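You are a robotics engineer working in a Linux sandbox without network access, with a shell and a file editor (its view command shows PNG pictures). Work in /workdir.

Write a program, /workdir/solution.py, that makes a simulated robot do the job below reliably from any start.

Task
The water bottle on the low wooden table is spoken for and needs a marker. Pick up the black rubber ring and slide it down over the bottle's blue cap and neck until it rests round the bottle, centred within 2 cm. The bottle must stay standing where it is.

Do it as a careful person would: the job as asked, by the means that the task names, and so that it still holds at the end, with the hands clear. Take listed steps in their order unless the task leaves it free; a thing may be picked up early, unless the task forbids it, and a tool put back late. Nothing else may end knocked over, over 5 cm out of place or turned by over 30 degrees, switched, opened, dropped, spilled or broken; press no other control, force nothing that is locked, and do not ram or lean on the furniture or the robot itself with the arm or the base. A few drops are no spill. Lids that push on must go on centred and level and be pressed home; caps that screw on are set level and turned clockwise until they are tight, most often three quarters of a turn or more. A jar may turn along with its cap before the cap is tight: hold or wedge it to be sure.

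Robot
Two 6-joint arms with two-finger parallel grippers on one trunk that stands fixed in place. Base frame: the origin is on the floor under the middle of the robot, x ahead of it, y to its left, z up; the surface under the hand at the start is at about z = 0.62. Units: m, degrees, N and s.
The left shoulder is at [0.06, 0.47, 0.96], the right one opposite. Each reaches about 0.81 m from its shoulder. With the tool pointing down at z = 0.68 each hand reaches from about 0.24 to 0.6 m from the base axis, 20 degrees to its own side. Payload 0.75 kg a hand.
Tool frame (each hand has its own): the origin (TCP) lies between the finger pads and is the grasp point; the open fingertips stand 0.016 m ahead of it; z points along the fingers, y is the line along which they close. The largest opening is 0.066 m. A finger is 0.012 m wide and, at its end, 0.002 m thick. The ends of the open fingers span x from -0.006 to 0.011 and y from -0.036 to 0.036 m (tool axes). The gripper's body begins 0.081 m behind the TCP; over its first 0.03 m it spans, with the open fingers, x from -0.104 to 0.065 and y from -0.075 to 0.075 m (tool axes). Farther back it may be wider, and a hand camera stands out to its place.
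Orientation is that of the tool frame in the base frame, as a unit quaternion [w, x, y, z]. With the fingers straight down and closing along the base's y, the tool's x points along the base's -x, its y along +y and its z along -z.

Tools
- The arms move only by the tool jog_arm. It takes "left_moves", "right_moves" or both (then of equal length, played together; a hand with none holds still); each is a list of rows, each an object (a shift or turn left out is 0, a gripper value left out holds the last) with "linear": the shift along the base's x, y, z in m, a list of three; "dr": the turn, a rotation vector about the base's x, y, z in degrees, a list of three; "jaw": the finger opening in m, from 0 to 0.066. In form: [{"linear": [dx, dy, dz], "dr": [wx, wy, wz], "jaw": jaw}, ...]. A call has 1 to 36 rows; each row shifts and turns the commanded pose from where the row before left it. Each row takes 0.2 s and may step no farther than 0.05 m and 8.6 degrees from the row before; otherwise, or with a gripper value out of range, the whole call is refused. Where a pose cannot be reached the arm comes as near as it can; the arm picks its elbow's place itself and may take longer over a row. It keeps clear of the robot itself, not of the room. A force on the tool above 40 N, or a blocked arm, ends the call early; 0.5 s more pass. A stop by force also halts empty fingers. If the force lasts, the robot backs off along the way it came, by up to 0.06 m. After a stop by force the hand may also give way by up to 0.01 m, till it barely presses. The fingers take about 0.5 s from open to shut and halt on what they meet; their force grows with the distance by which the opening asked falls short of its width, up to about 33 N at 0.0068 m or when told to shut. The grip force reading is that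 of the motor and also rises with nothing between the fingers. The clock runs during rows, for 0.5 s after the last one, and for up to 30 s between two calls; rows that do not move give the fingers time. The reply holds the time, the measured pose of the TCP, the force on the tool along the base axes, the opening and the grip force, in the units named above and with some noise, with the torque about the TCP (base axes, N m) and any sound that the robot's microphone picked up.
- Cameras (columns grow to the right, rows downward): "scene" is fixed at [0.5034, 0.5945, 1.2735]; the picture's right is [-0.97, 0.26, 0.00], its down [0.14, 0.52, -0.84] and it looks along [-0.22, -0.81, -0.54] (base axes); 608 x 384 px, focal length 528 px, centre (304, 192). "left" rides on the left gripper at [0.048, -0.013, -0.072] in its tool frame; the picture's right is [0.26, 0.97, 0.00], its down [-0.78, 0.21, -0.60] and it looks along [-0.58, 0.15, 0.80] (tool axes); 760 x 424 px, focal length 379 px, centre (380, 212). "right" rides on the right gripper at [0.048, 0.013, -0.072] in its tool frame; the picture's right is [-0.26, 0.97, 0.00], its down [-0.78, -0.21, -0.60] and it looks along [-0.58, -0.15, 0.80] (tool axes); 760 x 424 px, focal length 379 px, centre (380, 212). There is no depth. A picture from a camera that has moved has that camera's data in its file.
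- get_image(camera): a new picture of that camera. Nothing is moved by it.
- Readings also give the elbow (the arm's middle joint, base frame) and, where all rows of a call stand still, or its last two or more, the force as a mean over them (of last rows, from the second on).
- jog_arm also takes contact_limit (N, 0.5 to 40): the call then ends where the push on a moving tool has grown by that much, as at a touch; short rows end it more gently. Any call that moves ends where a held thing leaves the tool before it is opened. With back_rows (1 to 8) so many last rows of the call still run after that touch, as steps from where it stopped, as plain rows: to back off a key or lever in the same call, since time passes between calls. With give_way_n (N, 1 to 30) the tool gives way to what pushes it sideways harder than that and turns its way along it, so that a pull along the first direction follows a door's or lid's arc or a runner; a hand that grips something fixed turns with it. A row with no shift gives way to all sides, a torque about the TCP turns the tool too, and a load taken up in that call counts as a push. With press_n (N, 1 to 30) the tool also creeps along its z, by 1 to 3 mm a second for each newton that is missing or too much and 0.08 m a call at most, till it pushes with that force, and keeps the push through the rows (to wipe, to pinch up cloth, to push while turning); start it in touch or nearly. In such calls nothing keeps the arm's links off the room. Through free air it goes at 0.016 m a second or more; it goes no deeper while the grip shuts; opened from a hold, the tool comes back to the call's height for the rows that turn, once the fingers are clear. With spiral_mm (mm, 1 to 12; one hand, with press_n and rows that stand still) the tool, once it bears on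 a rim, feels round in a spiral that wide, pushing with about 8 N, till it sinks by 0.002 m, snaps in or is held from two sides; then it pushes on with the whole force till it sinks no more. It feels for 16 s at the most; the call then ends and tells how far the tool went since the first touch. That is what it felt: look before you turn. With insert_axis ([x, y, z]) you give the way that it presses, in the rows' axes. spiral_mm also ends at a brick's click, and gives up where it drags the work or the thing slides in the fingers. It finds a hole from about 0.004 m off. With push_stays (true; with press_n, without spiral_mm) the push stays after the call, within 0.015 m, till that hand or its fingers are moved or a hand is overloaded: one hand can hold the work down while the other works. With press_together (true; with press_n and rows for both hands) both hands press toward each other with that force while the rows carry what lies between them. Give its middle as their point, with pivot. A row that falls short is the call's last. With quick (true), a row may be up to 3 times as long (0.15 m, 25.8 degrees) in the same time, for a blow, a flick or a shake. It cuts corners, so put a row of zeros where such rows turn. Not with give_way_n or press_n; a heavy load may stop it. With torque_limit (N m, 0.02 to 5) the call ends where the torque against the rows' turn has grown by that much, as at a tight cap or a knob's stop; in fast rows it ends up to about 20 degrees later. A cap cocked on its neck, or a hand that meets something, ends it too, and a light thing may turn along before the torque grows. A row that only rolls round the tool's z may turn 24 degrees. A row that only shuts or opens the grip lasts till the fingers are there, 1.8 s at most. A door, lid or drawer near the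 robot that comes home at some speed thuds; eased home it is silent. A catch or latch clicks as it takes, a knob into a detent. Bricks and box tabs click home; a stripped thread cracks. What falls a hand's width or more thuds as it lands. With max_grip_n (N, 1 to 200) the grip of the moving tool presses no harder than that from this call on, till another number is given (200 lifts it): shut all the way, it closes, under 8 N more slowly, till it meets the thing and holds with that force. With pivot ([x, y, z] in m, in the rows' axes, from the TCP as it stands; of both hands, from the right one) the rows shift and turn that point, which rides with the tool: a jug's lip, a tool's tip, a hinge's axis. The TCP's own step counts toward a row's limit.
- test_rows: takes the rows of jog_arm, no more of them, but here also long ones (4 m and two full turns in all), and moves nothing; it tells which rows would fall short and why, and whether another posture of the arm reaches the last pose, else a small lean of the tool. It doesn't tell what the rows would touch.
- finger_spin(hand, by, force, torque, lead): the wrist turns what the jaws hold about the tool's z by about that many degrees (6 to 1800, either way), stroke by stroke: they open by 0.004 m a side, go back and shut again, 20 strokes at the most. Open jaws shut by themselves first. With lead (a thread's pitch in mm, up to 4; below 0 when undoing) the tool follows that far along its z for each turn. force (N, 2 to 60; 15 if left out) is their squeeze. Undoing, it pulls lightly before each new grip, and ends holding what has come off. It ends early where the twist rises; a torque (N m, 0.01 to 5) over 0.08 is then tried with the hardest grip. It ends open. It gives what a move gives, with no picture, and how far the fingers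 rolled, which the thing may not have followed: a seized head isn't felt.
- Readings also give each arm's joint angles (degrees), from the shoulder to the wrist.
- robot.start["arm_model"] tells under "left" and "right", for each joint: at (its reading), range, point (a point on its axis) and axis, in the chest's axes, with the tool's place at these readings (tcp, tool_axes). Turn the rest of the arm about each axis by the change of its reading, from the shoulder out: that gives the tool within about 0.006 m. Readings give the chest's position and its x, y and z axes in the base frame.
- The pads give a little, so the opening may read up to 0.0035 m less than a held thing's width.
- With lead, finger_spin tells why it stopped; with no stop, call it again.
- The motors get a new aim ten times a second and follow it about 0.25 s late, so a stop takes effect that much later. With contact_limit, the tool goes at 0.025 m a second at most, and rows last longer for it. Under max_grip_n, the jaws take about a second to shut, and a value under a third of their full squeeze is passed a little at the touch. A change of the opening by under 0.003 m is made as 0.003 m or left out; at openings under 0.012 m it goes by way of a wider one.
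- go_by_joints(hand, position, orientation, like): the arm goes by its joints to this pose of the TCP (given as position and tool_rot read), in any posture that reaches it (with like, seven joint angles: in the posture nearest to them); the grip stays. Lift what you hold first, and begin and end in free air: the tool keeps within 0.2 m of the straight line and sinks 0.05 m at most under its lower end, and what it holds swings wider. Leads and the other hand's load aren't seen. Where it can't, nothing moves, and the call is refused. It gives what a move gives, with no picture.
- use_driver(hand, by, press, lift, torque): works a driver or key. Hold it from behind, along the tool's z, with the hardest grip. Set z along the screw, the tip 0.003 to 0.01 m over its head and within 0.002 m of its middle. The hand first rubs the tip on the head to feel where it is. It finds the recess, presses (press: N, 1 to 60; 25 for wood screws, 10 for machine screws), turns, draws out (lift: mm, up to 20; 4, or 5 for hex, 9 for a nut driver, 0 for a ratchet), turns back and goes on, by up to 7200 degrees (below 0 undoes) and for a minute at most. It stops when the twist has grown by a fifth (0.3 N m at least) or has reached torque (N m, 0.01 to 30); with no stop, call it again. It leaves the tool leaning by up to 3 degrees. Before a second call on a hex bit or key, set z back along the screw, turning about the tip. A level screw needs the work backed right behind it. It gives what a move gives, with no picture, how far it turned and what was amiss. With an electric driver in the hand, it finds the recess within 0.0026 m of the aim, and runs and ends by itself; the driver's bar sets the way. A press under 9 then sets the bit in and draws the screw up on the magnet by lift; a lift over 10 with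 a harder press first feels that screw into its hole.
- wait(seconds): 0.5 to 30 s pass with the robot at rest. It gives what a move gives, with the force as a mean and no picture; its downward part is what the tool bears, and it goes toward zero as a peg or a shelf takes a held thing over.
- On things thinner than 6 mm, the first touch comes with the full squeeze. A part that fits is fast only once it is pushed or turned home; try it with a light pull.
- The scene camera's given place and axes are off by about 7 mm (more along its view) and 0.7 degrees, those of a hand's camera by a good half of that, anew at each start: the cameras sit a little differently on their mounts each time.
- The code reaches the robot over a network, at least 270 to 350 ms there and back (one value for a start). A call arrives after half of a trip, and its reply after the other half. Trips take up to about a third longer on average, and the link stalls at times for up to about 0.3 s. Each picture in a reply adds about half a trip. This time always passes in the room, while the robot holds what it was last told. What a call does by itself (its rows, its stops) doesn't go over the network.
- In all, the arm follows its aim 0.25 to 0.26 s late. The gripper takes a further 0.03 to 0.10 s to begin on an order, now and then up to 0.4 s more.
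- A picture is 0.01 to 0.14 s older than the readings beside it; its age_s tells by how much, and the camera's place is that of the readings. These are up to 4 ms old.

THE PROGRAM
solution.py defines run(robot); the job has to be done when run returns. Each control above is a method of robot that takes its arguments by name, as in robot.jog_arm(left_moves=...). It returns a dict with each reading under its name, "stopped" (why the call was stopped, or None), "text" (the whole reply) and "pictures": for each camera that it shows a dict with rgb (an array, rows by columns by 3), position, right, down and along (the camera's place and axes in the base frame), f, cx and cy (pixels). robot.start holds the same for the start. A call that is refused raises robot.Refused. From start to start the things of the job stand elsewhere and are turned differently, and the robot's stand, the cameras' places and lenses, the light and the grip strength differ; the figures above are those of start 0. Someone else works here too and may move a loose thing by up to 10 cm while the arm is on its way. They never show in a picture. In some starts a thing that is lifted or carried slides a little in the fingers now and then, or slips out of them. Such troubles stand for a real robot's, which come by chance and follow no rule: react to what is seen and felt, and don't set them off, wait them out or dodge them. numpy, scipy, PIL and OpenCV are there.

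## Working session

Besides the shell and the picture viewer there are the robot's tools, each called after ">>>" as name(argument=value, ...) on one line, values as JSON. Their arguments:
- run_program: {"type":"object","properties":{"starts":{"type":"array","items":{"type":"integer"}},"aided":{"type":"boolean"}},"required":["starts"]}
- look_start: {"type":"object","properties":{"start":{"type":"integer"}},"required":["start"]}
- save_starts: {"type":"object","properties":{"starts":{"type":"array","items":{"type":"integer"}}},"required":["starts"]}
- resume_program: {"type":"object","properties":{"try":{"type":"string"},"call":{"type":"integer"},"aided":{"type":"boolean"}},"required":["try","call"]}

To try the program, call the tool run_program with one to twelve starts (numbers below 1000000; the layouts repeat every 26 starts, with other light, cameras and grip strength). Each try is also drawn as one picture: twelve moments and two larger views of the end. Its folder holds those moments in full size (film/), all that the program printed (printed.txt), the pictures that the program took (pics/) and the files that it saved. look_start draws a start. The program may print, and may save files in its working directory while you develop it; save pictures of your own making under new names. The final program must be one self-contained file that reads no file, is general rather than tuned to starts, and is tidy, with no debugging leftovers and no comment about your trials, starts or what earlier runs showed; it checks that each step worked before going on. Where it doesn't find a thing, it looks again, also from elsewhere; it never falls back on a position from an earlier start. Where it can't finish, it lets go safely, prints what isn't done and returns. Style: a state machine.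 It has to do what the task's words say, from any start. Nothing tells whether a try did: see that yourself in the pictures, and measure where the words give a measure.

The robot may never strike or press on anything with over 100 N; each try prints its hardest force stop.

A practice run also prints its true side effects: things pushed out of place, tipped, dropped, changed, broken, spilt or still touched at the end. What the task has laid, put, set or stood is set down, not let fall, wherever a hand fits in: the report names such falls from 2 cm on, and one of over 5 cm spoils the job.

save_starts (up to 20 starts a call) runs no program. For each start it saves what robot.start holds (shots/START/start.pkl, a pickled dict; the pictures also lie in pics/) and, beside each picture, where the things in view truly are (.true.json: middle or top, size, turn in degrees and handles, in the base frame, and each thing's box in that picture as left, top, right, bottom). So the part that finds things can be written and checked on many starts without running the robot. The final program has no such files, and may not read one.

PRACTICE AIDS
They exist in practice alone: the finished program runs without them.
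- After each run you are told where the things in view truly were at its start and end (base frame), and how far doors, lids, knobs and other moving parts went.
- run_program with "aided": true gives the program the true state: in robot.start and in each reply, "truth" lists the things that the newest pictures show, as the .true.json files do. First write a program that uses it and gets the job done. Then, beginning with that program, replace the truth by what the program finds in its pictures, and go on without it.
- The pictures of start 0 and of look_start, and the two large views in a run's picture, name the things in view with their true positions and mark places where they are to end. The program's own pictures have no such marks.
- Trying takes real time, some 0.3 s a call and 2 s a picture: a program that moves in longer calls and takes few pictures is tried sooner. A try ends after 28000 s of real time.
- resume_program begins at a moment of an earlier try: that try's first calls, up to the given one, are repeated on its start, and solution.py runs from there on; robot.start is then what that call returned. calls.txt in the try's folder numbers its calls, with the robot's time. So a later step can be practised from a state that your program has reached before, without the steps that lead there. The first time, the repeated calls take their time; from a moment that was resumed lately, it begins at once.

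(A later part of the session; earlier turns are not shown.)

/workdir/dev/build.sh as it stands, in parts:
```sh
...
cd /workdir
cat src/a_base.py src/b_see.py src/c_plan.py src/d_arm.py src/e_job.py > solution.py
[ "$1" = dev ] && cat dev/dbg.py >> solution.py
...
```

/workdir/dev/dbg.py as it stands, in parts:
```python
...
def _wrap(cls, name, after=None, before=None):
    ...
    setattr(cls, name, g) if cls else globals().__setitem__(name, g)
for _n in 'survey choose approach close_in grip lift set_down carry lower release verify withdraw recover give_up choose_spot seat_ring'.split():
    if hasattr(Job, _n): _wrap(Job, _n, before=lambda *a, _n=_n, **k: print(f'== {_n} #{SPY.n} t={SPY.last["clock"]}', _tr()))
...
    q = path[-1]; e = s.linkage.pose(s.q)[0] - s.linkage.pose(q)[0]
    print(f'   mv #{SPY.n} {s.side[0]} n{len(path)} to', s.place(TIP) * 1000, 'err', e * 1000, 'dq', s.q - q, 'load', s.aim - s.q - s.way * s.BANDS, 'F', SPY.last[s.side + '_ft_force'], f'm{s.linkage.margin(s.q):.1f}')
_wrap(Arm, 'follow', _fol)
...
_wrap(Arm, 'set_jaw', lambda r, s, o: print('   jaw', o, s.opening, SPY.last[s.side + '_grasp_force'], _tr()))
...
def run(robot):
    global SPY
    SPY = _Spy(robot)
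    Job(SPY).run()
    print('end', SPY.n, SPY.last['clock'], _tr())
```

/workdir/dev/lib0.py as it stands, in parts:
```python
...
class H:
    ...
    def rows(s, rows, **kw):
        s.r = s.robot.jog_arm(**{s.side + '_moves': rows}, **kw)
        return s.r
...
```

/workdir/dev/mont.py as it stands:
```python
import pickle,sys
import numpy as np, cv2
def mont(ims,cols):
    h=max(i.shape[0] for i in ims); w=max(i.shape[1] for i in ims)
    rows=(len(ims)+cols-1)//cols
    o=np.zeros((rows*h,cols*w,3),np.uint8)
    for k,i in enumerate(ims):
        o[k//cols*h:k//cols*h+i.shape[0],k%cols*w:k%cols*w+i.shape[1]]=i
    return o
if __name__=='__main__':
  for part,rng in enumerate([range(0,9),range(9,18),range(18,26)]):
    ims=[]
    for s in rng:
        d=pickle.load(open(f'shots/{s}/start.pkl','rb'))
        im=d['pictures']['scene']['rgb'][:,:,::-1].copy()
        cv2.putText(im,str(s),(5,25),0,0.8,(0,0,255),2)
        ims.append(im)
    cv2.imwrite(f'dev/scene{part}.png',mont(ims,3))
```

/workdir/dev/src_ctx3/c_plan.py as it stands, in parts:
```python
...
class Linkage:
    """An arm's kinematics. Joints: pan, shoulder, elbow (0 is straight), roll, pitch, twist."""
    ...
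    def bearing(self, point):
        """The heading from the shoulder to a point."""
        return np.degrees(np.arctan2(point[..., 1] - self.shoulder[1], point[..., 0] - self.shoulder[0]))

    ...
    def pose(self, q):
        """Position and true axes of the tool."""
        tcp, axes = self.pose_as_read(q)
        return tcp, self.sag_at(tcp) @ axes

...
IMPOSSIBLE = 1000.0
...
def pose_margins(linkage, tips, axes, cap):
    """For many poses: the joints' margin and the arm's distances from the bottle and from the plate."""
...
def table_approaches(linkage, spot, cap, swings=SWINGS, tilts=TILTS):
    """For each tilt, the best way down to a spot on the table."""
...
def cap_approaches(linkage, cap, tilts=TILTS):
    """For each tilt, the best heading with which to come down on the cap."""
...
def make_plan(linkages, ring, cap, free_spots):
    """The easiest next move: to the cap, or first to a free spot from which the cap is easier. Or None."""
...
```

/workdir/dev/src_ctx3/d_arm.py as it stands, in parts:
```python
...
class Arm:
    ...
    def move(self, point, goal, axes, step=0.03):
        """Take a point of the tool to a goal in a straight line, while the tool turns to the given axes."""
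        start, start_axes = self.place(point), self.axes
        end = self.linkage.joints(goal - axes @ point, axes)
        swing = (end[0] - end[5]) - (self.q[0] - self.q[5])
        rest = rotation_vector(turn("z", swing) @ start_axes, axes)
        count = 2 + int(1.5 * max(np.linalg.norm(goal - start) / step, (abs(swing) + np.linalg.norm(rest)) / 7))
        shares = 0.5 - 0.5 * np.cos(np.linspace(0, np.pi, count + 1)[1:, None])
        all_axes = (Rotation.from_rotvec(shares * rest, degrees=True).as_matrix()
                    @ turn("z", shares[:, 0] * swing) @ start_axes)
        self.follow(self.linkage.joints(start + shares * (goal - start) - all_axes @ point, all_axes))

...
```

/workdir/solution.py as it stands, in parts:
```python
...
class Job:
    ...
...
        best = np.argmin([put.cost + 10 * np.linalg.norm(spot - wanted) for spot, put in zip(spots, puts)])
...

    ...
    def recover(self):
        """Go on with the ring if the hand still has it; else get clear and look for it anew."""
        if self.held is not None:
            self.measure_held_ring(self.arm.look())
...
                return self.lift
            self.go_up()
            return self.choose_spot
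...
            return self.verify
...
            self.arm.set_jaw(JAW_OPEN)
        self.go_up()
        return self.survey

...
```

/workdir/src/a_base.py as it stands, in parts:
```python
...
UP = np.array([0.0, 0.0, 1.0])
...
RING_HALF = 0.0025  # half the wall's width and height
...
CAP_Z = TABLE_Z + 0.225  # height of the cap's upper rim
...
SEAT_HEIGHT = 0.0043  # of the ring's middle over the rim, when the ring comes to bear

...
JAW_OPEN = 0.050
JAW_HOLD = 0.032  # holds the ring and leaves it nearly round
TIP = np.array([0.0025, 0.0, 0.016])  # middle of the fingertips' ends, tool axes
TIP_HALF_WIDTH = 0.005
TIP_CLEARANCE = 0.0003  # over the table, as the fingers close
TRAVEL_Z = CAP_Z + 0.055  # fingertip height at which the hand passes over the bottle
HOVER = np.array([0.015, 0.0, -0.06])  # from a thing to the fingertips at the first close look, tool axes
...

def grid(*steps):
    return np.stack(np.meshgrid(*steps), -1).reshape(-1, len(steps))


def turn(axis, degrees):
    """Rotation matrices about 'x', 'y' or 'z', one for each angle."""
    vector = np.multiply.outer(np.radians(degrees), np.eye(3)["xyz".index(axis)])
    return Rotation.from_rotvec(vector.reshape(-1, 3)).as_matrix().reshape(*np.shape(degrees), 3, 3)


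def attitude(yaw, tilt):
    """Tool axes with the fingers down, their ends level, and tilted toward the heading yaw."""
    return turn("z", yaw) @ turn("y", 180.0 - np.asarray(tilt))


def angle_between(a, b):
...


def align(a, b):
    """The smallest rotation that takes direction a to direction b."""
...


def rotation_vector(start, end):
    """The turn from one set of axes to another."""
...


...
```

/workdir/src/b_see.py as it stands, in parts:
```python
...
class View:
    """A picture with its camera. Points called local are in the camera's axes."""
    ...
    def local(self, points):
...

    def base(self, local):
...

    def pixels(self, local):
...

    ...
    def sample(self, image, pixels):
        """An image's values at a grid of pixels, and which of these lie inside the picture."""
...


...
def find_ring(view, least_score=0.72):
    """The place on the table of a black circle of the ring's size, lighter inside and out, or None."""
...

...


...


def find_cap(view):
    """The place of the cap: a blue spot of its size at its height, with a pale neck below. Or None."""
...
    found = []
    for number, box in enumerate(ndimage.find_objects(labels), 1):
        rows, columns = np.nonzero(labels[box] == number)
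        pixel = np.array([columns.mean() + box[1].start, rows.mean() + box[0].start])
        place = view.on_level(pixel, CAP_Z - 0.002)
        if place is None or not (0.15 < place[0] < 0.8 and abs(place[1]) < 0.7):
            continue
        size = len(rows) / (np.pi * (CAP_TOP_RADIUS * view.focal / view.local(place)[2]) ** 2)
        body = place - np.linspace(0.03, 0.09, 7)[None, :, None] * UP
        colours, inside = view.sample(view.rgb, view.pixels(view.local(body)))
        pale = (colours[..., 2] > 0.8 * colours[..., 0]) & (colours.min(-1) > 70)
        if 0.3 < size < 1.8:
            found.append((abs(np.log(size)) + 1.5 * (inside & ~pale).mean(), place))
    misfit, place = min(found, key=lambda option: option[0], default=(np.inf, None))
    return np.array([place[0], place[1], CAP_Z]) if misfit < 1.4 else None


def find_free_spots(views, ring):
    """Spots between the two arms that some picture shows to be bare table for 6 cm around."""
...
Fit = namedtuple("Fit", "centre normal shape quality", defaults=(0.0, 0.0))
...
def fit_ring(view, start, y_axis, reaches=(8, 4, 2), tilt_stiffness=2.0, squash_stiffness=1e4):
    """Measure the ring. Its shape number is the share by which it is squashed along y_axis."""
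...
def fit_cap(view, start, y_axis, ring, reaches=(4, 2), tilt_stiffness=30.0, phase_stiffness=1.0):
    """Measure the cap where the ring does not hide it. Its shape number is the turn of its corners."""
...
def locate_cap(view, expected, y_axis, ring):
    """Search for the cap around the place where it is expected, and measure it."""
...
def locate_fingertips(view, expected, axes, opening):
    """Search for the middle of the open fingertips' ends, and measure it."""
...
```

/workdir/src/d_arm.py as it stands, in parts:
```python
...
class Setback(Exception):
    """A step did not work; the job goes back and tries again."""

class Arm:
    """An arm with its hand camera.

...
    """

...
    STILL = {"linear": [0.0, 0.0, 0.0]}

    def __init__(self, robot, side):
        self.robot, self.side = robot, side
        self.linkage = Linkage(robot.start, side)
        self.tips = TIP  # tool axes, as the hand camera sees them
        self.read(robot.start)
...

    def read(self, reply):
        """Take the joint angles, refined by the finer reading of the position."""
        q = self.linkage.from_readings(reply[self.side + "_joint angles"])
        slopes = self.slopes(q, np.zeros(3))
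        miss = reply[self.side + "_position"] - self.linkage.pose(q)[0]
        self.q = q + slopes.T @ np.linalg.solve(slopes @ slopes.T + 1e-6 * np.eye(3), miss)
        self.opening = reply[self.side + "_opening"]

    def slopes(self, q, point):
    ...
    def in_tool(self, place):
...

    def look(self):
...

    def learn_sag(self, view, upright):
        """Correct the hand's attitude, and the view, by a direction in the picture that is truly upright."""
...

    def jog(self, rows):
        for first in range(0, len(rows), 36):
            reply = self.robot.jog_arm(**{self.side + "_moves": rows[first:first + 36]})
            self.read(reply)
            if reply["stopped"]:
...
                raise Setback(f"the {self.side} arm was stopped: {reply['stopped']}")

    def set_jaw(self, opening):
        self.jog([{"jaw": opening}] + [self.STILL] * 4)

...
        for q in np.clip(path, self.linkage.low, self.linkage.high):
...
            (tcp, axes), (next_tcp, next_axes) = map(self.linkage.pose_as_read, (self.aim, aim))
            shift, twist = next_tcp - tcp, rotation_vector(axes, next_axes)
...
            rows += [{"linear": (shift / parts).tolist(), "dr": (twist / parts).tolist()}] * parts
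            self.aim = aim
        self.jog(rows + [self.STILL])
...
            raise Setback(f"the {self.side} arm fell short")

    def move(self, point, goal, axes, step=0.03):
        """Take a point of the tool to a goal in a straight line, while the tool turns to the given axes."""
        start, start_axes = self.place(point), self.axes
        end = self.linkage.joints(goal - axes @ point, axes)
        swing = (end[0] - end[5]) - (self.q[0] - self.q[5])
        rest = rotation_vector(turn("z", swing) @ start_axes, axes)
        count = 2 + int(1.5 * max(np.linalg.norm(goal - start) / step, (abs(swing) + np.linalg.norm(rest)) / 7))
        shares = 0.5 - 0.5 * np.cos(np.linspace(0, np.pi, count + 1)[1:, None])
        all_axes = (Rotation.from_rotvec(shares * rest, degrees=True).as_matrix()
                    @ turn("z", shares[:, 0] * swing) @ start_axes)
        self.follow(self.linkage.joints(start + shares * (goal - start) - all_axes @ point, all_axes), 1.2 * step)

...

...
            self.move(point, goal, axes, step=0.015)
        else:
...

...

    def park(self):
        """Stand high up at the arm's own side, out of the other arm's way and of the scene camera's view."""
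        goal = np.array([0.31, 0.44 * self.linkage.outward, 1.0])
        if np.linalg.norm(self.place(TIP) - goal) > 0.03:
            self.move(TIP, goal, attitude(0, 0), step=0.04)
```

```bash
cd /workdir && grep -h "jaw" runs/019_start1*/printed.txt | cut -c1-100 | head -8
python3 - <<'EOF'
s=open('src/d_arm.py').read()
a=s.index('class Arm:'); b=s.index('    def read(self, reply):')
s=s[:a]+'''class Arm:
    """An arm with its hand camera.

    Friction lets each joint stick anywhere within a band around its aim. So a joint that is to turn
    is aimed past the edge of that band, and one that is to rest is aimed at its middle.
    """

    BANDS = np.array([0.15, 1.05, 0.25, 0.15, 0.2, 0.05])  # half their widths
    LEAST_TURNS = np.array([0.025, 0.03, 0.06, 0.15, 0.15, 0.3])
    STILL = {"linear": [0.0, 0.0, 0.0]}

    def __init__(self, robot, side):
        self.robot, self.side = robot, side
        self.linkage = Linkage(robot.start, side)
        self.tips = TIP  # tool axes, as the hand camera sees them
        self.read(robot.start)
        self.aim, self.way = self.q, np.zeros(6)

'''+s[b:]
a=s.index('    def jog(self, rows):'); b=s.index('    def move(self, point')
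s=s[:a]+'''    def jog(self, rows):
        for first in range(0, len(rows), 36):
            reply = self.robot.jog_arm(**{self.side + "_moves": rows[first:first + 36]})
            self.read(reply)
            if reply["stopped"]:
                self.aim, self.way = self.q, np.zeros(6)
                raise Setback(f"the {self.side} arm was stopped: {reply['stopped']}")

    def set_jaw(self, opening):
        self.jog([{"jaw": opening}] + [self.STILL] * 4)

    def follow(self, path, row_length):
        """Lead the joints along a list of angles, allowing for how far their load now holds them off."""
        load = self.aim - self.way * self.BANDS - self.q
        goal, rows, self.way = self.q, [], np.zeros(6)
        for q in np.clip(path, self.linkage.low, self.linkage.high):
            turns = np.abs(q - goal) > self.LEAST_TURNS
            self.way, goal = np.where(turns, np.sign(q - goal), self.way), np.where(turns, q, goal)
            aim = np.clip(goal + load + self.way * self.BANDS, self.linkage.low, self.linkage.high)
            (tcp, axes), (next_tcp, next_axes) = map(self.linkage.pose_as_read, (self.aim, aim))
            shift, twist = next_tcp - tcp, rotation_vector(axes, next_axes)
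            parts = 1 + int(max(np.linalg.norm(shift) / row_length, np.linalg.norm(twist) / 8))
            rows += [{"linear": (shift / parts).tolist(), "dr": (twist / parts).tolist()}] * parts
            self.aim = aim
        self.jog(rows + [self.STILL])
        if np.linalg.norm(self.linkage.pose(goal)[0] - self.linkage.pose(self.q)[0]) > 0.04:
            self.aim, self.way = self.q, np.zeros(6)
            raise Setback(f"the {self.side} arm fell short")

'''+s[b:]
s=s.replace("- all_axes @ point, all_axes))","- all_axes @ point, all_axes), 1.2 * step)")
a=s.index('    def nudge(self'); b=s.index('    def park(self')
s=s[:a]+'''    def nudge(self, point, goal, gain=0.7):
        """A short move with the wrist at rest. The shoulder sets the height; it won't turn back for a trifle."""
        slopes, miss = self.slopes(self.q, point)[:, :3], goal - self.place(point)
        turns = gain * np.linalg.solve(slopes, miss)
        rise = miss[2] - slopes[2, 2] * turns[2]
        turns[1] = 0 if 0 < rise < 0.003 else rise / slopes[2, 1]
        self.follow([self.q + np.r_[turns, 0, 0, 0]], 0.008)

    def step(self, point, goal, axes):
        """Move or nudge, as the distance asks."""
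        if np.linalg.norm(goal - self.place(point)) > 0.011:
            self.move(point, goal, axes, step=0.015)
        else:
            self.nudge(point, goal)

    def shoulder_line(self, point):
        """The way that the shoulder alone raises a point of the tool, for each unit of height."""
        slope = self.slopes(self.q, point)[:, 1]
        return slope / slope[2]

'''+s[b:]
open('src/d_arm.py','w').write(s)

s=open('src/b_see.py').read()
s=s.replace('''def find_cap(view):
    """The place of the cap: a blue spot of its size at its height, with a pale neck below. Or None."""
    red, green, blue = np.moveaxis(cv2.GaussianBlur(view.rgb, (0, 0), 0.8), -1, 0)
    mask = ndimage.binary_opening((blue - red > 0.25 * (blue + red) + 5) & (blue > 0.9 * green))
    labels, _ = ndimage.label(mask)
''','''def is_blue(colours):
    red, green, blue = np.moveaxis(colours, -1, 0)
    return (blue - red > 0.25 * (blue + red) + 5) & (blue > 0.9 * green)


def shows_cap(view, place):
    """Whether the picture has the cap's colour around a place on its top."""
    steps = np.linspace(-0.008, 0.008, 9)
    colours, inside = view.sample(view.rgb, view.pixels(view.local(place + grid(steps, steps, [0])[None])))
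    return (is_blue(colours) & inside).mean() > 0.25


def find_cap(view):
    """The place of the cap: a blue spot of its size at its height, with a pale neck below. Or None."""
    labels, _ = ndimage.label(ndimage.binary_opening(is_blue(cv2.GaussianBlur(view.rgb, (0, 0), 0.8))))
''')
g='''def grid(*steps):
    return np.stack(np.meshgrid(*steps), -1).reshape(-1, len(steps))


'''
s=s.replace(g,'')
open('src/b_see.py','w').write(s)
s=open('src/a_base.py').read()
s=s.replace('def turn(axis',g+'def turn(axis').replace('JAW_OPEN = 0.050\n','JAW_WIDE = 0.066\nJAW_OPEN = 0.050\n')
open('src/a_base.py','w').write(s)
EOF
cat > src/e_job.py <<'EOF'


# ------------------------------------------------------------------ the job

def grasp_point(tilt):
    """Where the ring's middle belongs in the grip, from the middle of the fingertips' ends, in tool axes."""
    lower_corner = np.array([np.sign(tilt) * TIP_HALF_WIDTH, 0.0, 0.0])
    inward = lower_corner[0] * max(1 - abs(tilt) / 35, 0)
    return lower_corner + np.array([inward, 0.0, RING_HALF - TIP_CLEARANCE]) @ attitude(0, tilt)


class Job:
    """Each state is a method that returns the next state. A Setback in any of them leads to recover."""

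    MOST_SETBACKS = 12
    MOST_PICKS = 10
    MOST_SKEW = 18  # of the ring in the grip
    LOOKOUTS = [(side, np.array([x, outward * y, 0.98]))
                for x, y in ((0.36, 0.02), (0.36, 0.22), (0.46, 0.12), (0.40, 0.42))
                for side, outward in (("left", 1), ("right", -1))]

    def __init__(self, robot):
        self.robot = robot
        self.arms = {side: Arm(robot, side) for side in ("left", "right")}
        self.arm = self.arms["left"]
        self.ring = self.cap = None  # rough places, from the survey
        self.free_spots = []
        self.offset = np.zeros(3)  # from the survey's places to where the hand has to go
        self.plan = None
        self.low_at = None  # spot and approach, while the hand is down at the table
        self.lying = None  # the ring's middle on the table, as the hand camera sees it
        self.held = None  # the ring in the grip, in the camera's axes
        self.held_at = None  # its middle, in the tool's axes
        self.seat = None  # where its middle comes to rest on the cap, while the hand is there
        self.cap_phase = 0.0
        self.setbacks = self.picks = self.seatings = 0

    def run(self):
        state = self.survey
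        while state is not None:
            try:
                state = state()
            except (Setback, self.robot.Refused) as setback:
                print(f"Setback in {state.__name__}: {setback}")
                self.setbacks += 1
                state = self.recover
                if self.setbacks > self.MOST_SETBACKS + 5:
                    print("Not done: the ring is not on the bottle, and the arm cannot get clear.")
                    return

    # -- states

    def survey(self):
        """Find ring and cap, from further places if need be."""
        if self.setbacks > self.MOST_SETBACKS or self.picks >= self.MOST_PICKS:
            return self.give_up
        ring, cap, views = None, None, []
        for view in self.outlooks():
            views.append(view)
            ring = find_ring(view) if ring is None else ring
            cap = find_cap(view) if cap is None else cap
            if ring is not None and cap is not None:
                self.ring, self.cap, self.free_spots = ring, cap, find_free_spots(views, ring)
                return self.choose
        print(f"The {'ring' if ring is None else 'bottle'} is nowhere to be seen on the table.")
        return self.give_up

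    def choose(self):
        """Choose the arm and its attitudes."""
        linkages = {side: arm.linkage for side, arm in self.arms.items()}
        self.plan = make_plan(linkages, self.ring + self.offset, self.bottle(),
                              [spot + self.offset for spot in self.free_spots])
        if self.plan is None:
            print("No arm can take the ring to the cap without touching the bottle.")
            return self.give_up
        self.arm = self.arms[self.plan.side]
        return self.approach

    def approach(self):
        """Bring the open hand over the ring, and measure fingertips and ring from there."""
        arm, pick = self.arm, self.plan.pick
        self.park_others()
        arm.set_jaw(JAW_OPEN)
        self.go_down(self.ring + self.offset, pick)
        self.measure_fingertips()
        self.measure_lying_ring(self.ring + self.offset, 0.04)
        axes = attitude(pick.yaw, pick.tilt)
        spot = self.lying - axes @ (arm.tips + grasp_point(pick.tilt) - TIP)
        self.offset, self.low_at = spot - self.ring, (spot, pick)
        if pose_margins(arm.linkage, spot, axes, self.bottle())[0] < 0.6:
            raise Setback("the ring is out of reach with this attitude")
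        return self.close_in

    def close_in(self):
        """Step by step, bring the fingertips down on either side of the ring."""
        arm, pick = self.arm, self.plan.pick
        axes, point = attitude(pick.yaw, pick.tilt), arm.tips + grasp_point(pick.tilt)
        way_up = axes @ HOVER / (axes @ HOVER)[2]
        last_steps = 0
        for _ in range(16):
            miss = arm.place(point) - self.lying
            gap, aside = miss[2], np.linalg.norm((miss - max(miss[2], 0) * way_up)[:2])
            if (gap < 0.0007 and aside < 0.0013) or (last_steps >= 3 and gap < 0.0015 and aside < 0.0022):
                return self.grip
            if last_steps >= 6:
                break
            next_gap = max(0.42 * gap - 0.001, 0.009 if aside > 0.004 + 0.2 * gap else 0.0)
            last_steps += next_gap == 0
            arm.step(point, self.lying + next_gap * way_up, axes)
            self.measure_lying_ring(self.lying, 0.012)
        raise Setback("the fingers did not get round the ring")

    def grip(self):
        """Close the fingers. The ring still lies on the table, so its height tells how it is squashed."""
        arm = self.arm
        self.picks += 1
        arm.set_jaw(JAW_HOLD)
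        view = arm.look()
        y_axis, squashes = self.closing_line(view), (0.08, 0.14)
        start = Fit(view.local(arm.place(arm.tips + grasp_point(self.plan.pick.tilt))), view.axes.T @ UP)
        fits = [fit_ring(view, start._replace(shape=squash), y_axis, tilt_stiffness=60) for squash in squashes]
        squash = np.interp(self.lying[2], [view.base(fit.centre)[2] for fit in fits], squashes)
        ring = fit_ring(view, fits[0]._replace(shape=squash), y_axis, (4, 2), tilt_stiffness=60)
        if ring.quality < 0.4 or np.linalg.norm(ring.centre - start.centre) > 0.004:
            raise Setback("the ring is not between the fingertips")
        self.held, self.held_at = ring, arm.in_tool(view.base(ring.centre))
        return self.lift

    def lift(self):
        """Raise the ring to travelling height, and see how it is held."""
        self.go_up()
        view = self.arm.look()
        self.measure_held_ring(view)
        if self.plan.spot is not None:
            return self.set_down
        if self.setbacks > self.MOST_SETBACKS or self.skew(view) > self.MOST_SKEW:
            return self.choose_spot
        return self.carry

    def choose_spot(self):
        """The ring cannot go on the cap as it is held: choose where to lay it down."""
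        self.cap, tilt = self.cap_in_scene(), np.array([self.plan.pick.tilt])
        spots = [spot + self.offset for spot in [self.ring] + self.free_spots]
        puts = [table_approaches(self.arm.linkage, spot, self.bottle(), tilts=tilt)[0] for spot in spots]
        best = np.argmin([put.cost + 10 * np.linalg.norm(spot - spots[0]) for spot, put in zip(spots, puts)])
        self.plan = self.plan._replace(spot=spots[best], put=puts[best])
        return self.set_down

    def set_down(self):
        """Lay the ring on the table, to take it anew from there."""
        arm, put, spot = self.arm, self.plan.put, self.plan.spot
        self.go_down(spot, put)
        for gap in (0.025, 0.009, 0.002, 0.0, 0.0):
            if arm.place(TIP)[2] > spot[2] + gap + 0.001:
                arm.step(TIP, spot + gap * UP, attitude(put.yaw, put.tilt))
        self.held = None
        arm.set_jaw(JAW_OPEN)
        self.go_up()
        return self.survey

    def carry(self):
        """Take the ring over the bottle and find the cap in the hand's picture."""
        arm = self.arm
        self.cap = self.cap_in_scene()
        put = cap_approaches(arm.linkage, self.bottle(), np.array([self.plan.pick.tilt]))[0]
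        if put.cost >= IMPOSSIBLE:
            return self.choose_spot
        self.plan = self.plan._replace(put=put)
        for shift in 0.06 * np.array([(0, 0, 0), (1, 0, 0), (0, 1, 0), (-1, 0, 0), (0, -1, 0)]):
            arm.move(arm.tips, put.top + shift, attitude(put.yaw, put.tilt))
            view = arm.look()
            self.measure_held_ring(view)
            for place in (self.bottle() + shift, find_cap(view)):
                if place is not None and self.measure_cap(view, place):
                    if np.linalg.norm((self.seat - self.bottle())[:2]) > 0.03:
                        self.cap = np.append((self.seat - self.offset)[:2], CAP_Z)
                        raise Setback("the bottle has moved")
                    return self.lower
        raise Setback("the cap is not in the hand's picture")

    def lower(self):
        """Step by step, bring the ring level and over the middle of the cap, just short of touching."""
        arm, put = self.arm, self.plan.put
        axes = attitude(put.yaw, put.tilt)
        for steps in range(20):
            view, gap = arm.look(), arm.place(self.held_at)[2] - self.seat[2]
            self.measure_held_ring(view, 60 if gap > 0.025 else 300)
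            rim = self.seat - SEAT_HEIGHT * UP
            if not self.measure_cap(view, rim, close=gap < 0.016) and not shows_cap(view, rim):
                raise Setback("the cap is not where it was")
            level = align(view.axes @ self.held.normal, UP) @ arm.axes
            if gap > 0.016 and pose_margins(arm.linkage, self.seat, level, rim)[0] > 3:
                axes = level
            way_up, miss = arm.shoulder_line(self.held_at), arm.place(self.held_at) - self.seat
            gap, aside = miss[2], np.linalg.norm(miss - miss[2] * way_up)
            if gap < 0.010 and aside < 0.0003 + 0.00005 * steps:
                return self.seat_ring
            next_gap = np.clip(gap if aside > 0.002 + 0.5 * gap else 0.55 * gap, 0.007, 0.035)
            arm.step(self.held_at, self.seat + next_gap * way_up, axes)
        raise Setback("the ring did not get over the middle of the cap")

    def seat_ring(self):
        """Slide the ring down until it bears all round. It then lies level only if it is centred."""
        arm = self.arm
        self.seatings += 1
        for _ in range(5):
            depth = self.seat[2] - arm.place(self.held_at)[2]
            if depth < 0.001:
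                arm.nudge(self.held_at, self.seat - 0.002 * UP, gain=0)
        view = arm.look()
        depth = self.seat[2] - arm.place(self.held_at)[2]
        self.held = self.held._replace(centre=self.held.centre + max(depth, 0) * view.axes.T @ UP)
        self.measure_held_ring(view, 2)
        if not shows_cap(view, self.seat - SEAT_HEIGHT * UP):
            raise Setback("the cap is not under the ring")
        if angle_between(view.axes @ self.held.normal, UP) < 5 + 3 * self.seatings:
            return self.release
        arm.move(self.held_at, self.seat + 0.03 * UP, arm.axes, step=0.01)
        return self.lower

    def release(self):
        """Open the fingers and take them up past the ring."""
        self.held = None
        self.arm.set_jaw(JAW_WIDE)
        return self.verify

    def verify(self):
        """With the fingers clear of it, see that the ring stays round the cap."""
        arm = self.arm
        arm.move(arm.tips, self.seat + 0.02 * UP, arm.axes, step=0.01)
        self.robot.wait(seconds=1.0)
        view = arm.look()
        ring = fit_ring(view, Fit(view.local(self.seat), view.axes.T @ UP), self.closing_line(view), (14, 8, 4, 2))
        miss = view.base(ring.centre) - self.seat
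        self.seat = None
        if ring.quality < 0.35 or np.linalg.norm(miss) > 0.012:
            raise Setback("the ring is not on the cap")
        print(f"The ring rests on the cap's rim, {1000 * np.linalg.norm(miss[:2]):.0f} mm off the bottle's axis and "
              f"{angle_between(view.axes @ ring.normal, UP):.0f} degrees off level. Its hole is narrower than "
              "the cap, so it has not gone down the neck.")
        return self.withdraw

    def withdraw(self):
        """Take the hand away, and see that the ring has not come down meanwhile."""
        self.go_up()
        self.arm.park()
        if find_ring(self.scene()) is not None:
            raise Setback("the ring lies on the table again")

    def recover(self):
        """Go on with the ring if the hand still has it; else get clear and look for it anew."""
        if self.held is not None:
            self.measure_held_ring(self.arm.look())
            return self.lift if self.plan.spot is None else self.lift_and_choose_spot
        if self.seat is not None:
            return self.verify
        if self.low_at is not None and self.arm.place(TIP)[2] < self.low_at[0][2] + 0.015:
            self.arm.set_jaw(JAW_OPEN)
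        self.go_up()
        return self.survey

    def give_up(self):
        print("Not done: the ring is not on the bottle.")
        self.arm.park()

    # -- moving

    def park_others(self):
        for arm in self.arms.values():
            if arm is not self.arm:
                arm.park()

    def go_down(self, spot, approach):
        """Go over a spot and down to the hovering place, with an eye on the scene."""
        axes = attitude(approach.yaw, approach.tilt)
        hover = spot + axes @ HOVER
        for share in (0.0, 0.45, 1.0):
            self.arm.move(TIP, approach.top + share * (hover - approach.top), axes)
            self.low_at = spot, approach
            if self.things_moved():
                raise Setback("the ring or the bottle has moved")

    def go_up(self):
        """Rise to travelling height, from the table by the way that keeps farthest from the bottle."""
        arm = self.arm
        if self.low_at is not None and arm.place(TIP)[2] < TRAVEL_Z - 0.02:
            spot, approach = self.low_at
            swing = np.array([approach.yaw - arm.linkage.bearing(spot)])
            self.cap = self.cap_in_scene()
            top = table_approaches(arm.linkage, spot, self.bottle(), swing, np.array([approach.tilt]))[0].top
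            axes = attitude(approach.yaw, approach.tilt)
            hover = spot + axes @ HOVER
            if arm.place(TIP)[2] < hover[2] - 0.015:
                arm.move(TIP, hover, axes, step=0.015)
            arm.move(TIP, top, axes)
        if arm.place(TIP)[2] < TRAVEL_Z - 0.012:
            arm.move(TIP, np.append(arm.place(TIP)[:2], TRAVEL_Z), arm.axes, step=0.015)
        self.low_at = self.seat = None

    # -- seeing

    def scene(self):
        return View(self.robot.get_image(camera="scene")["pictures"]["scene"])

    def outlooks(self):
        """Views of the table: the scene as it is, then with the arms away, then from the hands."""
        yield self.scene()
        for arm in self.arms.values():
            arm.park()
        yield self.scene()
        for side, place in self.LOOKOUTS:
            self.arm = self.arms[side]
            self.park_others()
            self.arm.move(TIP, place, attitude(self.arm.linkage.bearing(place), 30), step=0.04)
            yield self.arm.look()

    def bottle(self):
        return self.cap + self.offset * [1, 1, 0]

    def cap_in_scene(self):
        cap = find_cap(self.scene())
        return self.cap if cap is None or np.linalg.norm(cap - self.cap) < 0.015 else cap

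    def things_moved(self):
        view = self.scene()
        ring, cap = find_ring(view) if self.held is None else None, find_cap(view)
        return any(now is not None and np.linalg.norm(now - before) > 0.015
                   for now, before in ((ring, self.ring), (cap, self.cap)))

    def closing_line(self, view):
        return view.axes.T @ self.arm.axes[:, 1]

    def skew(self, view):
        """How far the held ring has turned in the fingers since it was picked up."""
        normal = self.arm.axes.T @ view.axes @ self.held.normal
        return angle_between(attitude(0, self.plan.pick.tilt) @ normal, UP)

    def measure_fingertips(self):
        arm = self.arm
        view = arm.look()
        tips = locate_fingertips(view, arm.place(TIP), arm.axes, arm.opening)
        if tips.quality < 0.5:
            raise Setback("the fingertips are not clear in the picture")
        arm.tips = arm.in_tool(view.base(tips.centre))

    def measure_lying_ring(self, expected, within):
        """The ring's middle, from the hand's picture. The ring also shows which way is up."""
        view = self.arm.look()
        for place in (expected, find_ring(view, least_score=0.35)):
            if place is not None:
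                start = Fit(view.local(place), view.axes.T @ UP)
                ring = fit_ring(view, start, self.closing_line(view), (14, 8, 4, 2), tilt_stiffness=20)
                if ring.quality > 0.5 and np.linalg.norm(view.base(ring.centre) - expected) < within:
                    self.arm.learn_sag(view, ring.normal)
                    self.lying = view.base(ring.centre)
                    return
        raise Setback("the ring is not where it was")

    def measure_held_ring(self, view, tilt_stiffness=60):
        """Follow the ring as it slides and turns in the fingers."""
        y_axis, before = self.closing_line(view), self.held
        ring = fit_ring(view, before, y_axis, (6, 3, 2), tilt_stiffness)
        if ring.quality < 0.5:
            turns = Rotation.from_rotvec(np.outer([0, -20, 20, -45, 45], y_axis), degrees=True)
            fits = [fit_ring(view, before._replace(normal=normal), y_axis, (20, 12, 6, 3, 2))
                    for normal in turns.apply(before.normal)]
            ring = max([ring] + fits, key=lambda fit: fit.quality)
        if ring.quality < 0.3 or np.linalg.norm(ring.centre - before.centre) > 0.012:
            self.held = None
            raise Setback("the ring has left the fingers")
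        self.held, self.held_at = ring, self.arm.in_tool(view.base(ring.centre))

    def measure_cap(self, view, expected, close=False):
        """Measure the seat, if enough of the cap's rim shows. From afar, the cap also shows which way is up."""
        y_axis = self.closing_line(view)
        if close:
            start = Fit(view.local(expected), view.axes.T @ UP, self.cap_phase)
            cap = fit_cap(view, start, y_axis, self.held, (4, 2), 1e3, 30.0)
        else:
            cap = locate_cap(view, expected, y_axis, self.held)
        if cap.quality < 0.25 or abs(view.base(cap.centre)[2] - expected[2]) > 0.025:
            return False
        if not close:
            self.arm.learn_sag(view, cap.normal)
        self.seat, self.cap_phase = view.base(cap.centre) + SEAT_HEIGHT * UP, cap.shape
        return True


def run(robot):
    Job(robot).run()
EOF
python3 - <<'EOF'
s=open('/workdir/src/e_job.py').read()
s=s.replace('''            return self.lift if self.plan.spot is None else self.lift_and_choose_spot
''','''            if self.plan.spot is None:
                return self.lift
            self.go_up()
            return self.choose_spot
''')
s=s.replace('''        self.cap, tilt = self.cap_in_scene(), np.array([self.plan.pick.tilt])
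        spots = [spot + self.offset for spot in [self.ring] + self.free_spots]
''','''        self.cap, tilt = self.cap_in_scene(), np.array([self.plan.pick.tilt])
        spots = [spot + self.offset for spot in [self.ring] + self.free_spots]
        wanted = spots[0] if self.plan.spot is None else self.plan.spot
''').replace("np.linalg.norm(spot - spots[0])","np.linalg.norm(spot - wanted)").replace('"""The ring cannot go on the cap as it is held: choose where to lay it down."""','"""Choose where to lay down a ring that cannot go on as planned."""')
open('/workdir/src/e_job.py','w').write(s)
s=open('/workdir/dev/dbg.py').read()
s=s.replace("choose_spot reseat","choose_spot seat_ring").replace("def _fol(r, s, path, learn=True):","def _fol(r, s, path, *a):")
s=s.replace("'lead', s.aim - s.q, 'F'","'load', s.aim - s.q - s.way * s.BANDS, 'F'")
s=s.replace("""def run(robot):
    global SPY""","""def _st(s, point, goal, *a, **k): print('   step', (goal - s.place(point)) * 1000)
_wrap(Arm, 'step', before=_st)
_wrap(Job, 'approach', lambda r, s: print('   offset', s.offset * 1000))
def run(robot):
    global SPY""")
open('/workdir/dev/dbg.py','w').write(s)
EOF
sh dev/build.sh dev
```

```text
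   jaw 0.05 0.05 0.1  ring[0.346, 0.005, 0.623] t0 bot[0.42, 0.41] t0
   jaw 0.032 0.0322 0.5  ring[0.346, 0.005, 0.623] t0 bot[0.42, 0.41] t0
   jaw 0.05 0.0503 0.0  ring[0.422, 0.41, 0.848] t14 bot[0.42, 0.41] t0
   jaw 0.05 0.05 0.0  ring[0.466, -0.159, 0.623] t0 bot[0.332, -0.001] t0
   jaw 0.032 0.0321 0.8  ring[0.466, -0.159, 0.623] t0 bot[0.332, -0.001] t0
   jaw 0.05 0.0498 0.0  ring[0.33, -0.006, 0.847] t37 bot[0.332, -0.001] t0
   jaw 0.05 0.0498 0.1  ring[0.33, -0.006, 0.847] t37 bot[0.332, -0.001] t0
   jaw 0.05 0.0498 0.1  ring[0.33, -0.006, 0.847] t37 bot[0.332, -0.001] t0
```

>>> run_program(starts=[11,13,1], aided=true)

```text
start 11: the program ran to its end; ended at 81 s after 53 calls; force stops 0; side effects: none; picture: runs/023_start11/film.png
truly, at the start (base frame, m): rubber sealing ring middle [0.346, 0.005, 0.623], turned 155.0 degrees; water bottle middle [0.42, 0.41, 0.733], turned 156.0 degrees; copper washer middle [0.46, -0.076, 0.622], turned 90.0 degrees
truly, at the end (base frame, m): rubber sealing ring middle [0.419, 0.409, 0.848], turned -156.0 degrees; water bottle middle [0.42, 0.41, 0.733], turned 156.0 degrees
  ring #41 [  3.08 -17.66 103.54] base [423.27 412.96 850.18] n [ 1.1  -0.46] sh 0.090 q 0.72  ring[0.423, 0.41, 0.857] t2 bot[0.42, 0.41] t0
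   cap #41 [  3.24 -27.42 109.69] base [420.79 412.54 838.92] n [0. 0.] sh 0.247 q 0.51  ring[0.423, 0.41, 0.857] t2 bot[0.42, 0.41] t0
   step [-0.41 -0.78  0.04]
   mv #42 l n1 to [423.92 409.39 854.81] err [-0.16 -0.76  0.08] dq [-0.    0.01 -0.05 -0.3   0.09  0.3 ] load [-0.19 -0.34 -0.34  0.28  0.09 -0.46] F [3.1, 0.3, -0.6] m36.5
   ring #43 [  3.08 -17.64 103.5 ] base [422.62 411.92 850.32] n [ 1.28 -0.33] sh 0.090 q 0.74  ring[0.422, 0.409, 0.857] t2 bot[0.42, 0.41] t0
   cap #43 [  4.32 -26.93 110.4 ] base [420.88 412.63 838.84] n [ 0. -0.] sh 0.250 q 0.47  ring[0.422, 0.409, 0.857] t2 bot[0.42, 0.41] t0
== seat_ring #43 t=62.8  ring[0.422, 0.409, 0.857] t2 bot[0.42, 0.41] t0
   mv #44 l n1 to [421.7  409.75 847.02] err [ 0.41 -0.11  1.41] dq [-0.   -0.25  0.05 -0.   -0.1  -0.1 ] load [-0.18 -0.09 -0.4   0.28  0.19 -0.36] F [2.3, -0.2, 8.0] m36.4
   mv #45 l n1 to [421.55 410.28 844.42] err [ 0.28  0.43 -1.16] dq [ 0.03  0.18  0.02  0.11 -0.19  0.  ] load [-0.21 -0.27 -0.42  0.17  0.37 -0.36] F [0.3, 0.6, 5.8] m36.2
   ring #46 [  3.51 -16.5  105.24] base [422.1  412.93 839.55] n [-4.76  1.19] sh 0.090 q 0.59  ring[0.419, 0.41, 0.85] t0 bot[0.42, 0.41] t0
== release #46 t=67.0  ring[0.419, 0.41, 0.85] t0 bot[0.42, 0.41] t0
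   jaw 0.066 0.0659 0.0  ring[0.419, 0.409, 0.848] t14 bot[0.42, 0.41] t0
== verify #47 t=70.5  ring[0.419, 0.409, 0.848] t14 bot[0.42, 0.41] t0
   mv #48 l n5 to [419.62 411.15 866.52] err [-2.12  0.55 -2.01] dq [-0.07  0.1   0.3   0.23  0.05 -0.26] load [-0.16 -0.43 -0.7   0.08  0.32 -0.36] F [-0.9, -0.8, -11.1] m40.8
   ring #50 [  1.48 -31.71 120.32] base [419.88 411.39 840.72] n [-10.82  -7.2 ] sh 0.000 q 0.71  ring[0.419, 0.409, 0.848] t14 bot[0.42, 0.41] t0
The ring rests on the cap's rim, 2 mm off the bottle's axis and 13 degrees off level. Its hole is narrower than the cap, so it has not gone down the neck.
== withdraw #50 t=74.6  ring[0.419, 0.409, 0.848] t14 bot[0.42, 0.41] t0
   mv #51 l n5 to [419.16 410.04 900.52] err [-0.4  -1.    0.52] dq [-0.01 -0.01 -0.11 -0.35  0.25 -0.57] load [-0.15 -0.42 -0.58  0.43  0.07 -0.06] F [0.2, -0.6, -9.5] m47.3
   mv #52 l n7 to [ 311.48  441.08 1004.86] err [1.2 1.  4.9] dq [-0.01 -0.58 -0.45  0.34  0.08  0.45] load [-0.15  0.17 -0.14  0.2  -0.01 -0.27] F [5.1, -2.7, -6.0] m38.9
end 53 79.8  ring[0.419, 0.409, 0.848] t14 bot[0.42, 0.41] t0

start 13: the program ran to its end; ended at 70 s after 49 calls; force stops 0; side effects: none; picture: runs/023_start13/film.png
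truly, at the start (base frame, m): rubber sealing ring middle [0.466, -0.159, 0.623], turned 102.0 degrees; water bottle middle [0.332, -0.001, 0.733], turned 84.0 degrees
truly, at the end (base frame, m): rubber sealing ring middle [0.332, 0.001, 0.848], turned 125.0 degrees; water bottle middle [0.332, -0.001, 0.733], turned 85.0 degrees
= seat_ring #39 t=51.1  ring[0.333, 0.0, 0.856] t1 bot[0.332, -0.001] t0
   mv #40 r n1 to [328.48   8.95 848.76] err [0.39 0.66 3.69] dq [-0.   -0.44  0.11 -0.   -0.15  0.  ] load [ 0.4  -0.01 -0.96 -0.67  0.62  0.52] F [2.2, 3.7, 5.8] m24.7
   mv #41 r n1 to [328.02   8.16 845.08] err [-0.09 -0.13 -0.01] dq [ 0.   -0.02  0.04  0.    0.    0.  ] load [ 0.4   0.01 -1.   -0.67  0.61  0.52] F [-1.1, -2.5, 4.8] m24.4
   ring #42 [ -6.03 -14.01  95.22] base [329.7    2.94 847.44] n [-0.74 -1.42] sh 0.101 q 0.45  ring[0.332, -0.001, 0.85] t0 bot[0.332, -0.001] t0
   ring #42 [ -6.04 -14.    95.22] base [329.71   2.94 847.44] n [-0.78 -1.4 ] sh 0.101 q 0.45  ring[0.332, -0.001, 0.85] t0 bot[0.332, -0.001] t0
   ring #42 [ -6.03 -14.    95.15] base [329.68   2.92 847.5 ] n [-0.67 -1.42] sh 0.101 q 0.45  ring[0.332, -0.001, 0.85] t0 bot[0.332, -0.001] t0
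   ring #42 [ -6.04 -14.    95.19] base [329.71   2.93 847.47] n [-0.66 -1.47] sh 0.101 q 0.46  ring[0.332, -0.001, 0.85] t0 bot[0.332, -0.001] t0
   ring #42 [ -5.52 -15.85  93.49] base [327.57   1.54 847.78] n [-39.58 -23.14] sh 0.101 q 0.39  ring[0.332, -0.001, 0.85] t0 bot[0.332, -0.001] t0
   ring #42 [ -6.03 -14.    95.23] base [329.71   2.95 847.44] n [-0.81 -1.34] sh 0.101 q 0.45  ring[0.332, -0.001, 0.85] t0 bot[0.332, -0.001] t0
== release #42 t=54.3  ring[0.332, -0.001, 0.85] t0 bot[0.332, -0.001] t0
   jaw 0.066 0.0659 0.0  ring[0.332, 0.001, 0.848] t16 bot[0.332, -0.001] t0
== verify #43 t=57.2  ring[0.332, 0.001, 0.848] t16 bot[0.332, -0.001] t0
   mv #44 r n5 to [328.22   9.71 866.32] err [-0.54  0.91 -2.65] dq [ 0.03  0.72 -0.83  0.18  0.59  0.15] load [ 0.37 -0.77 -0.55 -0.78  0.32  0.52] F [2.2, 5.1, -4.7] m24.5
   ring #46 [ -4.65 -27.24 114.08] base [329.07   4.81 845.8 ] n [-4.71 12.6 ] sh -0.000 q 0.58  ring[0.332, 0.001, 0.848] t16 bot[0.332, -0.001] t0
The ring rests on the cap's rim, 2 mm off the bottle's axis and 14 degrees off level. Its hole is narrower than the cap, so it has not gone down the neck.
== withdraw #46 t=61.4  ring[0.332, 0.001, 0.848] t16 bot[0.332, -0.001] t0
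   mv #47 r n5 to [327.98   8.39 895.24] err [-0.2  -1.2  -4.78] dq [-0.    0.21  0.53 -0.12 -0.3   0.14] load [ 0.37 -0.98 -1.08 -0.68  0.62  0.52] F [-0.2, -0.5, -8.8] m24.2
   mv #48 r n19 to [ 311.74 -439.59 1013.14] err [ 1.29  0.41 13.21] dq [ 0.22 -1.16 -1.53 -0.21  1.09  0.17] load [ 0.16  0.18  0.47 -0.49 -0.62  0.35] F [11.2, 1.7, 0.4] m42.2
end 49 68.8  ring[0.332, 0.001, 0.848] t16 bot[0.332, -0.001] t0

start 1: the program ran to its end; ended at 85 s after 61 calls; force stops 0; side effects: none; picture: runs/023_start1/film.png
truly, at the start (base frame, m): rubber sealing ring middle [0.355, -0.058, 0.623], turned 73.0 degrees; water bottle middle [0.524, 0.057, 0.733], turned 72.0 degrees
truly, at the end (base frame, m): rubber sealing ring middle [0.52, 0.056, 0.846], turned 95.0 degrees; water bottle middle [0.524, 0.057, 0.733], turned 72.0 degrees; copper washer middle [0.446, -0.3, 0.622], turned 90.0 degrees
 ] base [522.58  54.98 859.96] n [-0.33 -0.31] sh 0.094 q 0.91  ring[0.524, 0.057, 0.858] t1 bot[0.524, 0.057] t0
   cap #49 [  3.03 -28.   103.75] base [522.16  55.76 847.65] n [-0. -0.] sh -0.008 q 0.60  ring[0.524, 0.057, 0.858] t1 bot[0.524, 0.057] t0
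   step [ 0.41  0.03 -1.01]
   mv #50 l n1 to [525.95  52.57 861.24] err [-0.27 -0.04  0.71] dq [-0.04 -0.11  0.08  0.09 -0.01  0.  ] load [-0.12 -0.33 -0.99  1.1   0.38 -0.86] F [-12.1, 10.1, 1.3] m27.5
   ring #51 [  1.41 -16.95  98.47] base [522.55  55.01 859.65] n [-0.29 -0.33] sh 0.094 q 0.90  ring[0.524, 0.057, 0.858] t1 bot[0.524, 0.057] t0
   cap #51 [  2.99 -27.73 103.6 ] base [522.12  55.77 847.64] n [-0. -0.] sh -0.011 q 0.60  ring[0.524, 0.057, 0.858] t1 bot[0.524, 0.057] t0
== seat_ring #51 t=67.5  ring[0.524, 0.057, 0.858] t1 bot[0.524, 0.057] t0
   mv #52 l n1 to [525.52  53.27 852.79] err [ 0.72 -0.32  1.3 ] dq [ 0.04 -0.1   0.   -0.09 -0.2   0.1 ] load [-0.17 -0.24 -1.    1.19  0.57 -0.96] F [-4.6, 1.4, 5.2] m26.7
   mv #53 l n1 to [525.5   53.48 851.88] err [0.15 0.07 0.41] dq [ 0.01 -0.04 -0.    0.    0.   -0.  ] load [-0.18 -0.2  -1.    1.18  0.57 -0.96] F [-7.5, 6.5, 3.8] m26.6
   ring #54 [  1.34 -16.43  99.2 ] base [523.16  55.43 850.33] n [-0.86  0.89] sh 0.094 q 0.72  ring[0.524, 0.057, 0.85] t0 bot[0.524, 0.057] t0
== release #54 t=70.6  ring[0.524, 0.057, 0.85] t0 bot[0.524, 0.057] t0
   jaw 0.066 0.0661 0.0  ring[0.52, 0.056, 0.846] t28 bot[0.524, 0.057] t0
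== verify #55 t=73.0  ring[0.52, 0.056, 0.846] t28 bot[0.524, 0.057] t0
   mv #56 l n5 to [522.26  56.09 865.  ] err [-0.95  1.23 -7.42] dq [ 0.04  0.76 -0.23 -0.03  0.5   0.07] load [-0.19 -1.15 -0.76  1.19  0.07 -0.96] F [0.5, 0.1, -8.3] m27.6
   ring #58 [ -0.02 -30.6  117.68] base [526.08  51.21 842.38] n [-15.65   8.03] sh 0.000 q 0.39  ring[0.52, 0.056, 0.846] t31 bot[0.524, 0.057] t0
The ring rests on the cap's rim, 6 mm off the bottle's axis and 18 degrees off level. Its hole is narrower than the cap, so it has not gone down the neck.
== withdraw #58 t=77.2  ring[0.52, 0.056, 0.846] t31 bot[0.524, 0.057] t0
   mv #59 l n5 to [522.24  55.91 899.9 ] err [-0.02 -0.18 -0.1 ] dq [-0.01  0.04 -0.05 -0.02  0.02  0.03] load [-0.18 -1.19 -0.71  1.19  0.05 -0.96] F [-1.0, 2.2, -9.6] m29.4
   mv #60 l n18 to [ 311.94  441.18 1015.41] err [ 1.3   1.21 15.49] dq [ 0.1  -1.7  -1.52  0.26  0.93 -0.83] load [-0.28  0.51  0.81  0.83 -0.88 -0.36] F [13.8, -2.6, 2.3] m40.9
end 61 84.3  ring[0.52, 0.056, 0.846] t31 bot[0.524, 0.057] t0
```

```bash
cd /workdir && ls runs/023_start11/pics | tail -8; ls runs/023_start1/pics | tail -8;  ls runs/023_start13/pics | tail -8; cat dev/zz.py; tail -12 runs/023_start11/calls.txt | cut -c1-150
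```

```text
051_left.json
051_left.png
055_left.json
055_left.png
060_left.json
060_left.png
064_scene.json
064_scene.png
057_left.json
057_left.png
060_left.json
060_left.png
066_left.json
066_left.png
070_scene.json
070_scene.png
045_right.json
045_right.png
048_right.json
048_right.png
053_right.json
053_right.png
057_scene.json
057_scene.png
import sys,cv2,numpy as np
sys.path.insert(0,'/workdir/dev')
from mont import mont
# zz.py cols x0 y0 x1 y1 scale gamma files
cols,x0,y0,x1,y1=map(int,sys.argv[1:6]); sc=float(sys.argv[6]); g=float(sys.argv[7]); ims=[]
for f in sys.argv[8:]:
    im=cv2.imread(f)[y0:y1,x0:x1]; im=(255*(im/255.)**g).astype('uint8')
    im=cv2.resize(im,None,fx=sc,fy=sc,interpolation=cv2.INTER_CUBIC)
    cv2.putText(im,'/'.join(f.split('/')[-3::2]),(5,im.shape[0]-8),0,0.45,(0,255,255),1); ims.append(im)
cv2.imwrite('/workdir/dev/z.png',mont(ims,cols))
42 62.8 s jog_arm
43 63.1 s get_image
44 65.1 s jog_arm
45 67.0 s jog_arm
46 67.3 s get_image
47 70.5 s jog_arm
48 72.7 s jog_arm
49 74.6 s wait
50 75.0 s get_image
51 77.3 s jog_arm
52 79.8 s jog_arm
53 80.2 s get_image
```

```bash
cd /workdir && python3 dev/zz.py 3 240 20 540 260 1.6 0.7 runs/023_start11/pics/051_left.png runs/023_start11/pics/055_left.png runs/023_start11/pics/060_left.png runs/023_start13/pics/045_right.png runs/023_start13/pics/048_right.png runs/023_start13/pics/053_right.png runs/023_start1/pics/057_left.png runs/023_start1/pics/060_left.png runs/023_start1/pics/066_left.png
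```

```text
(no output)
```

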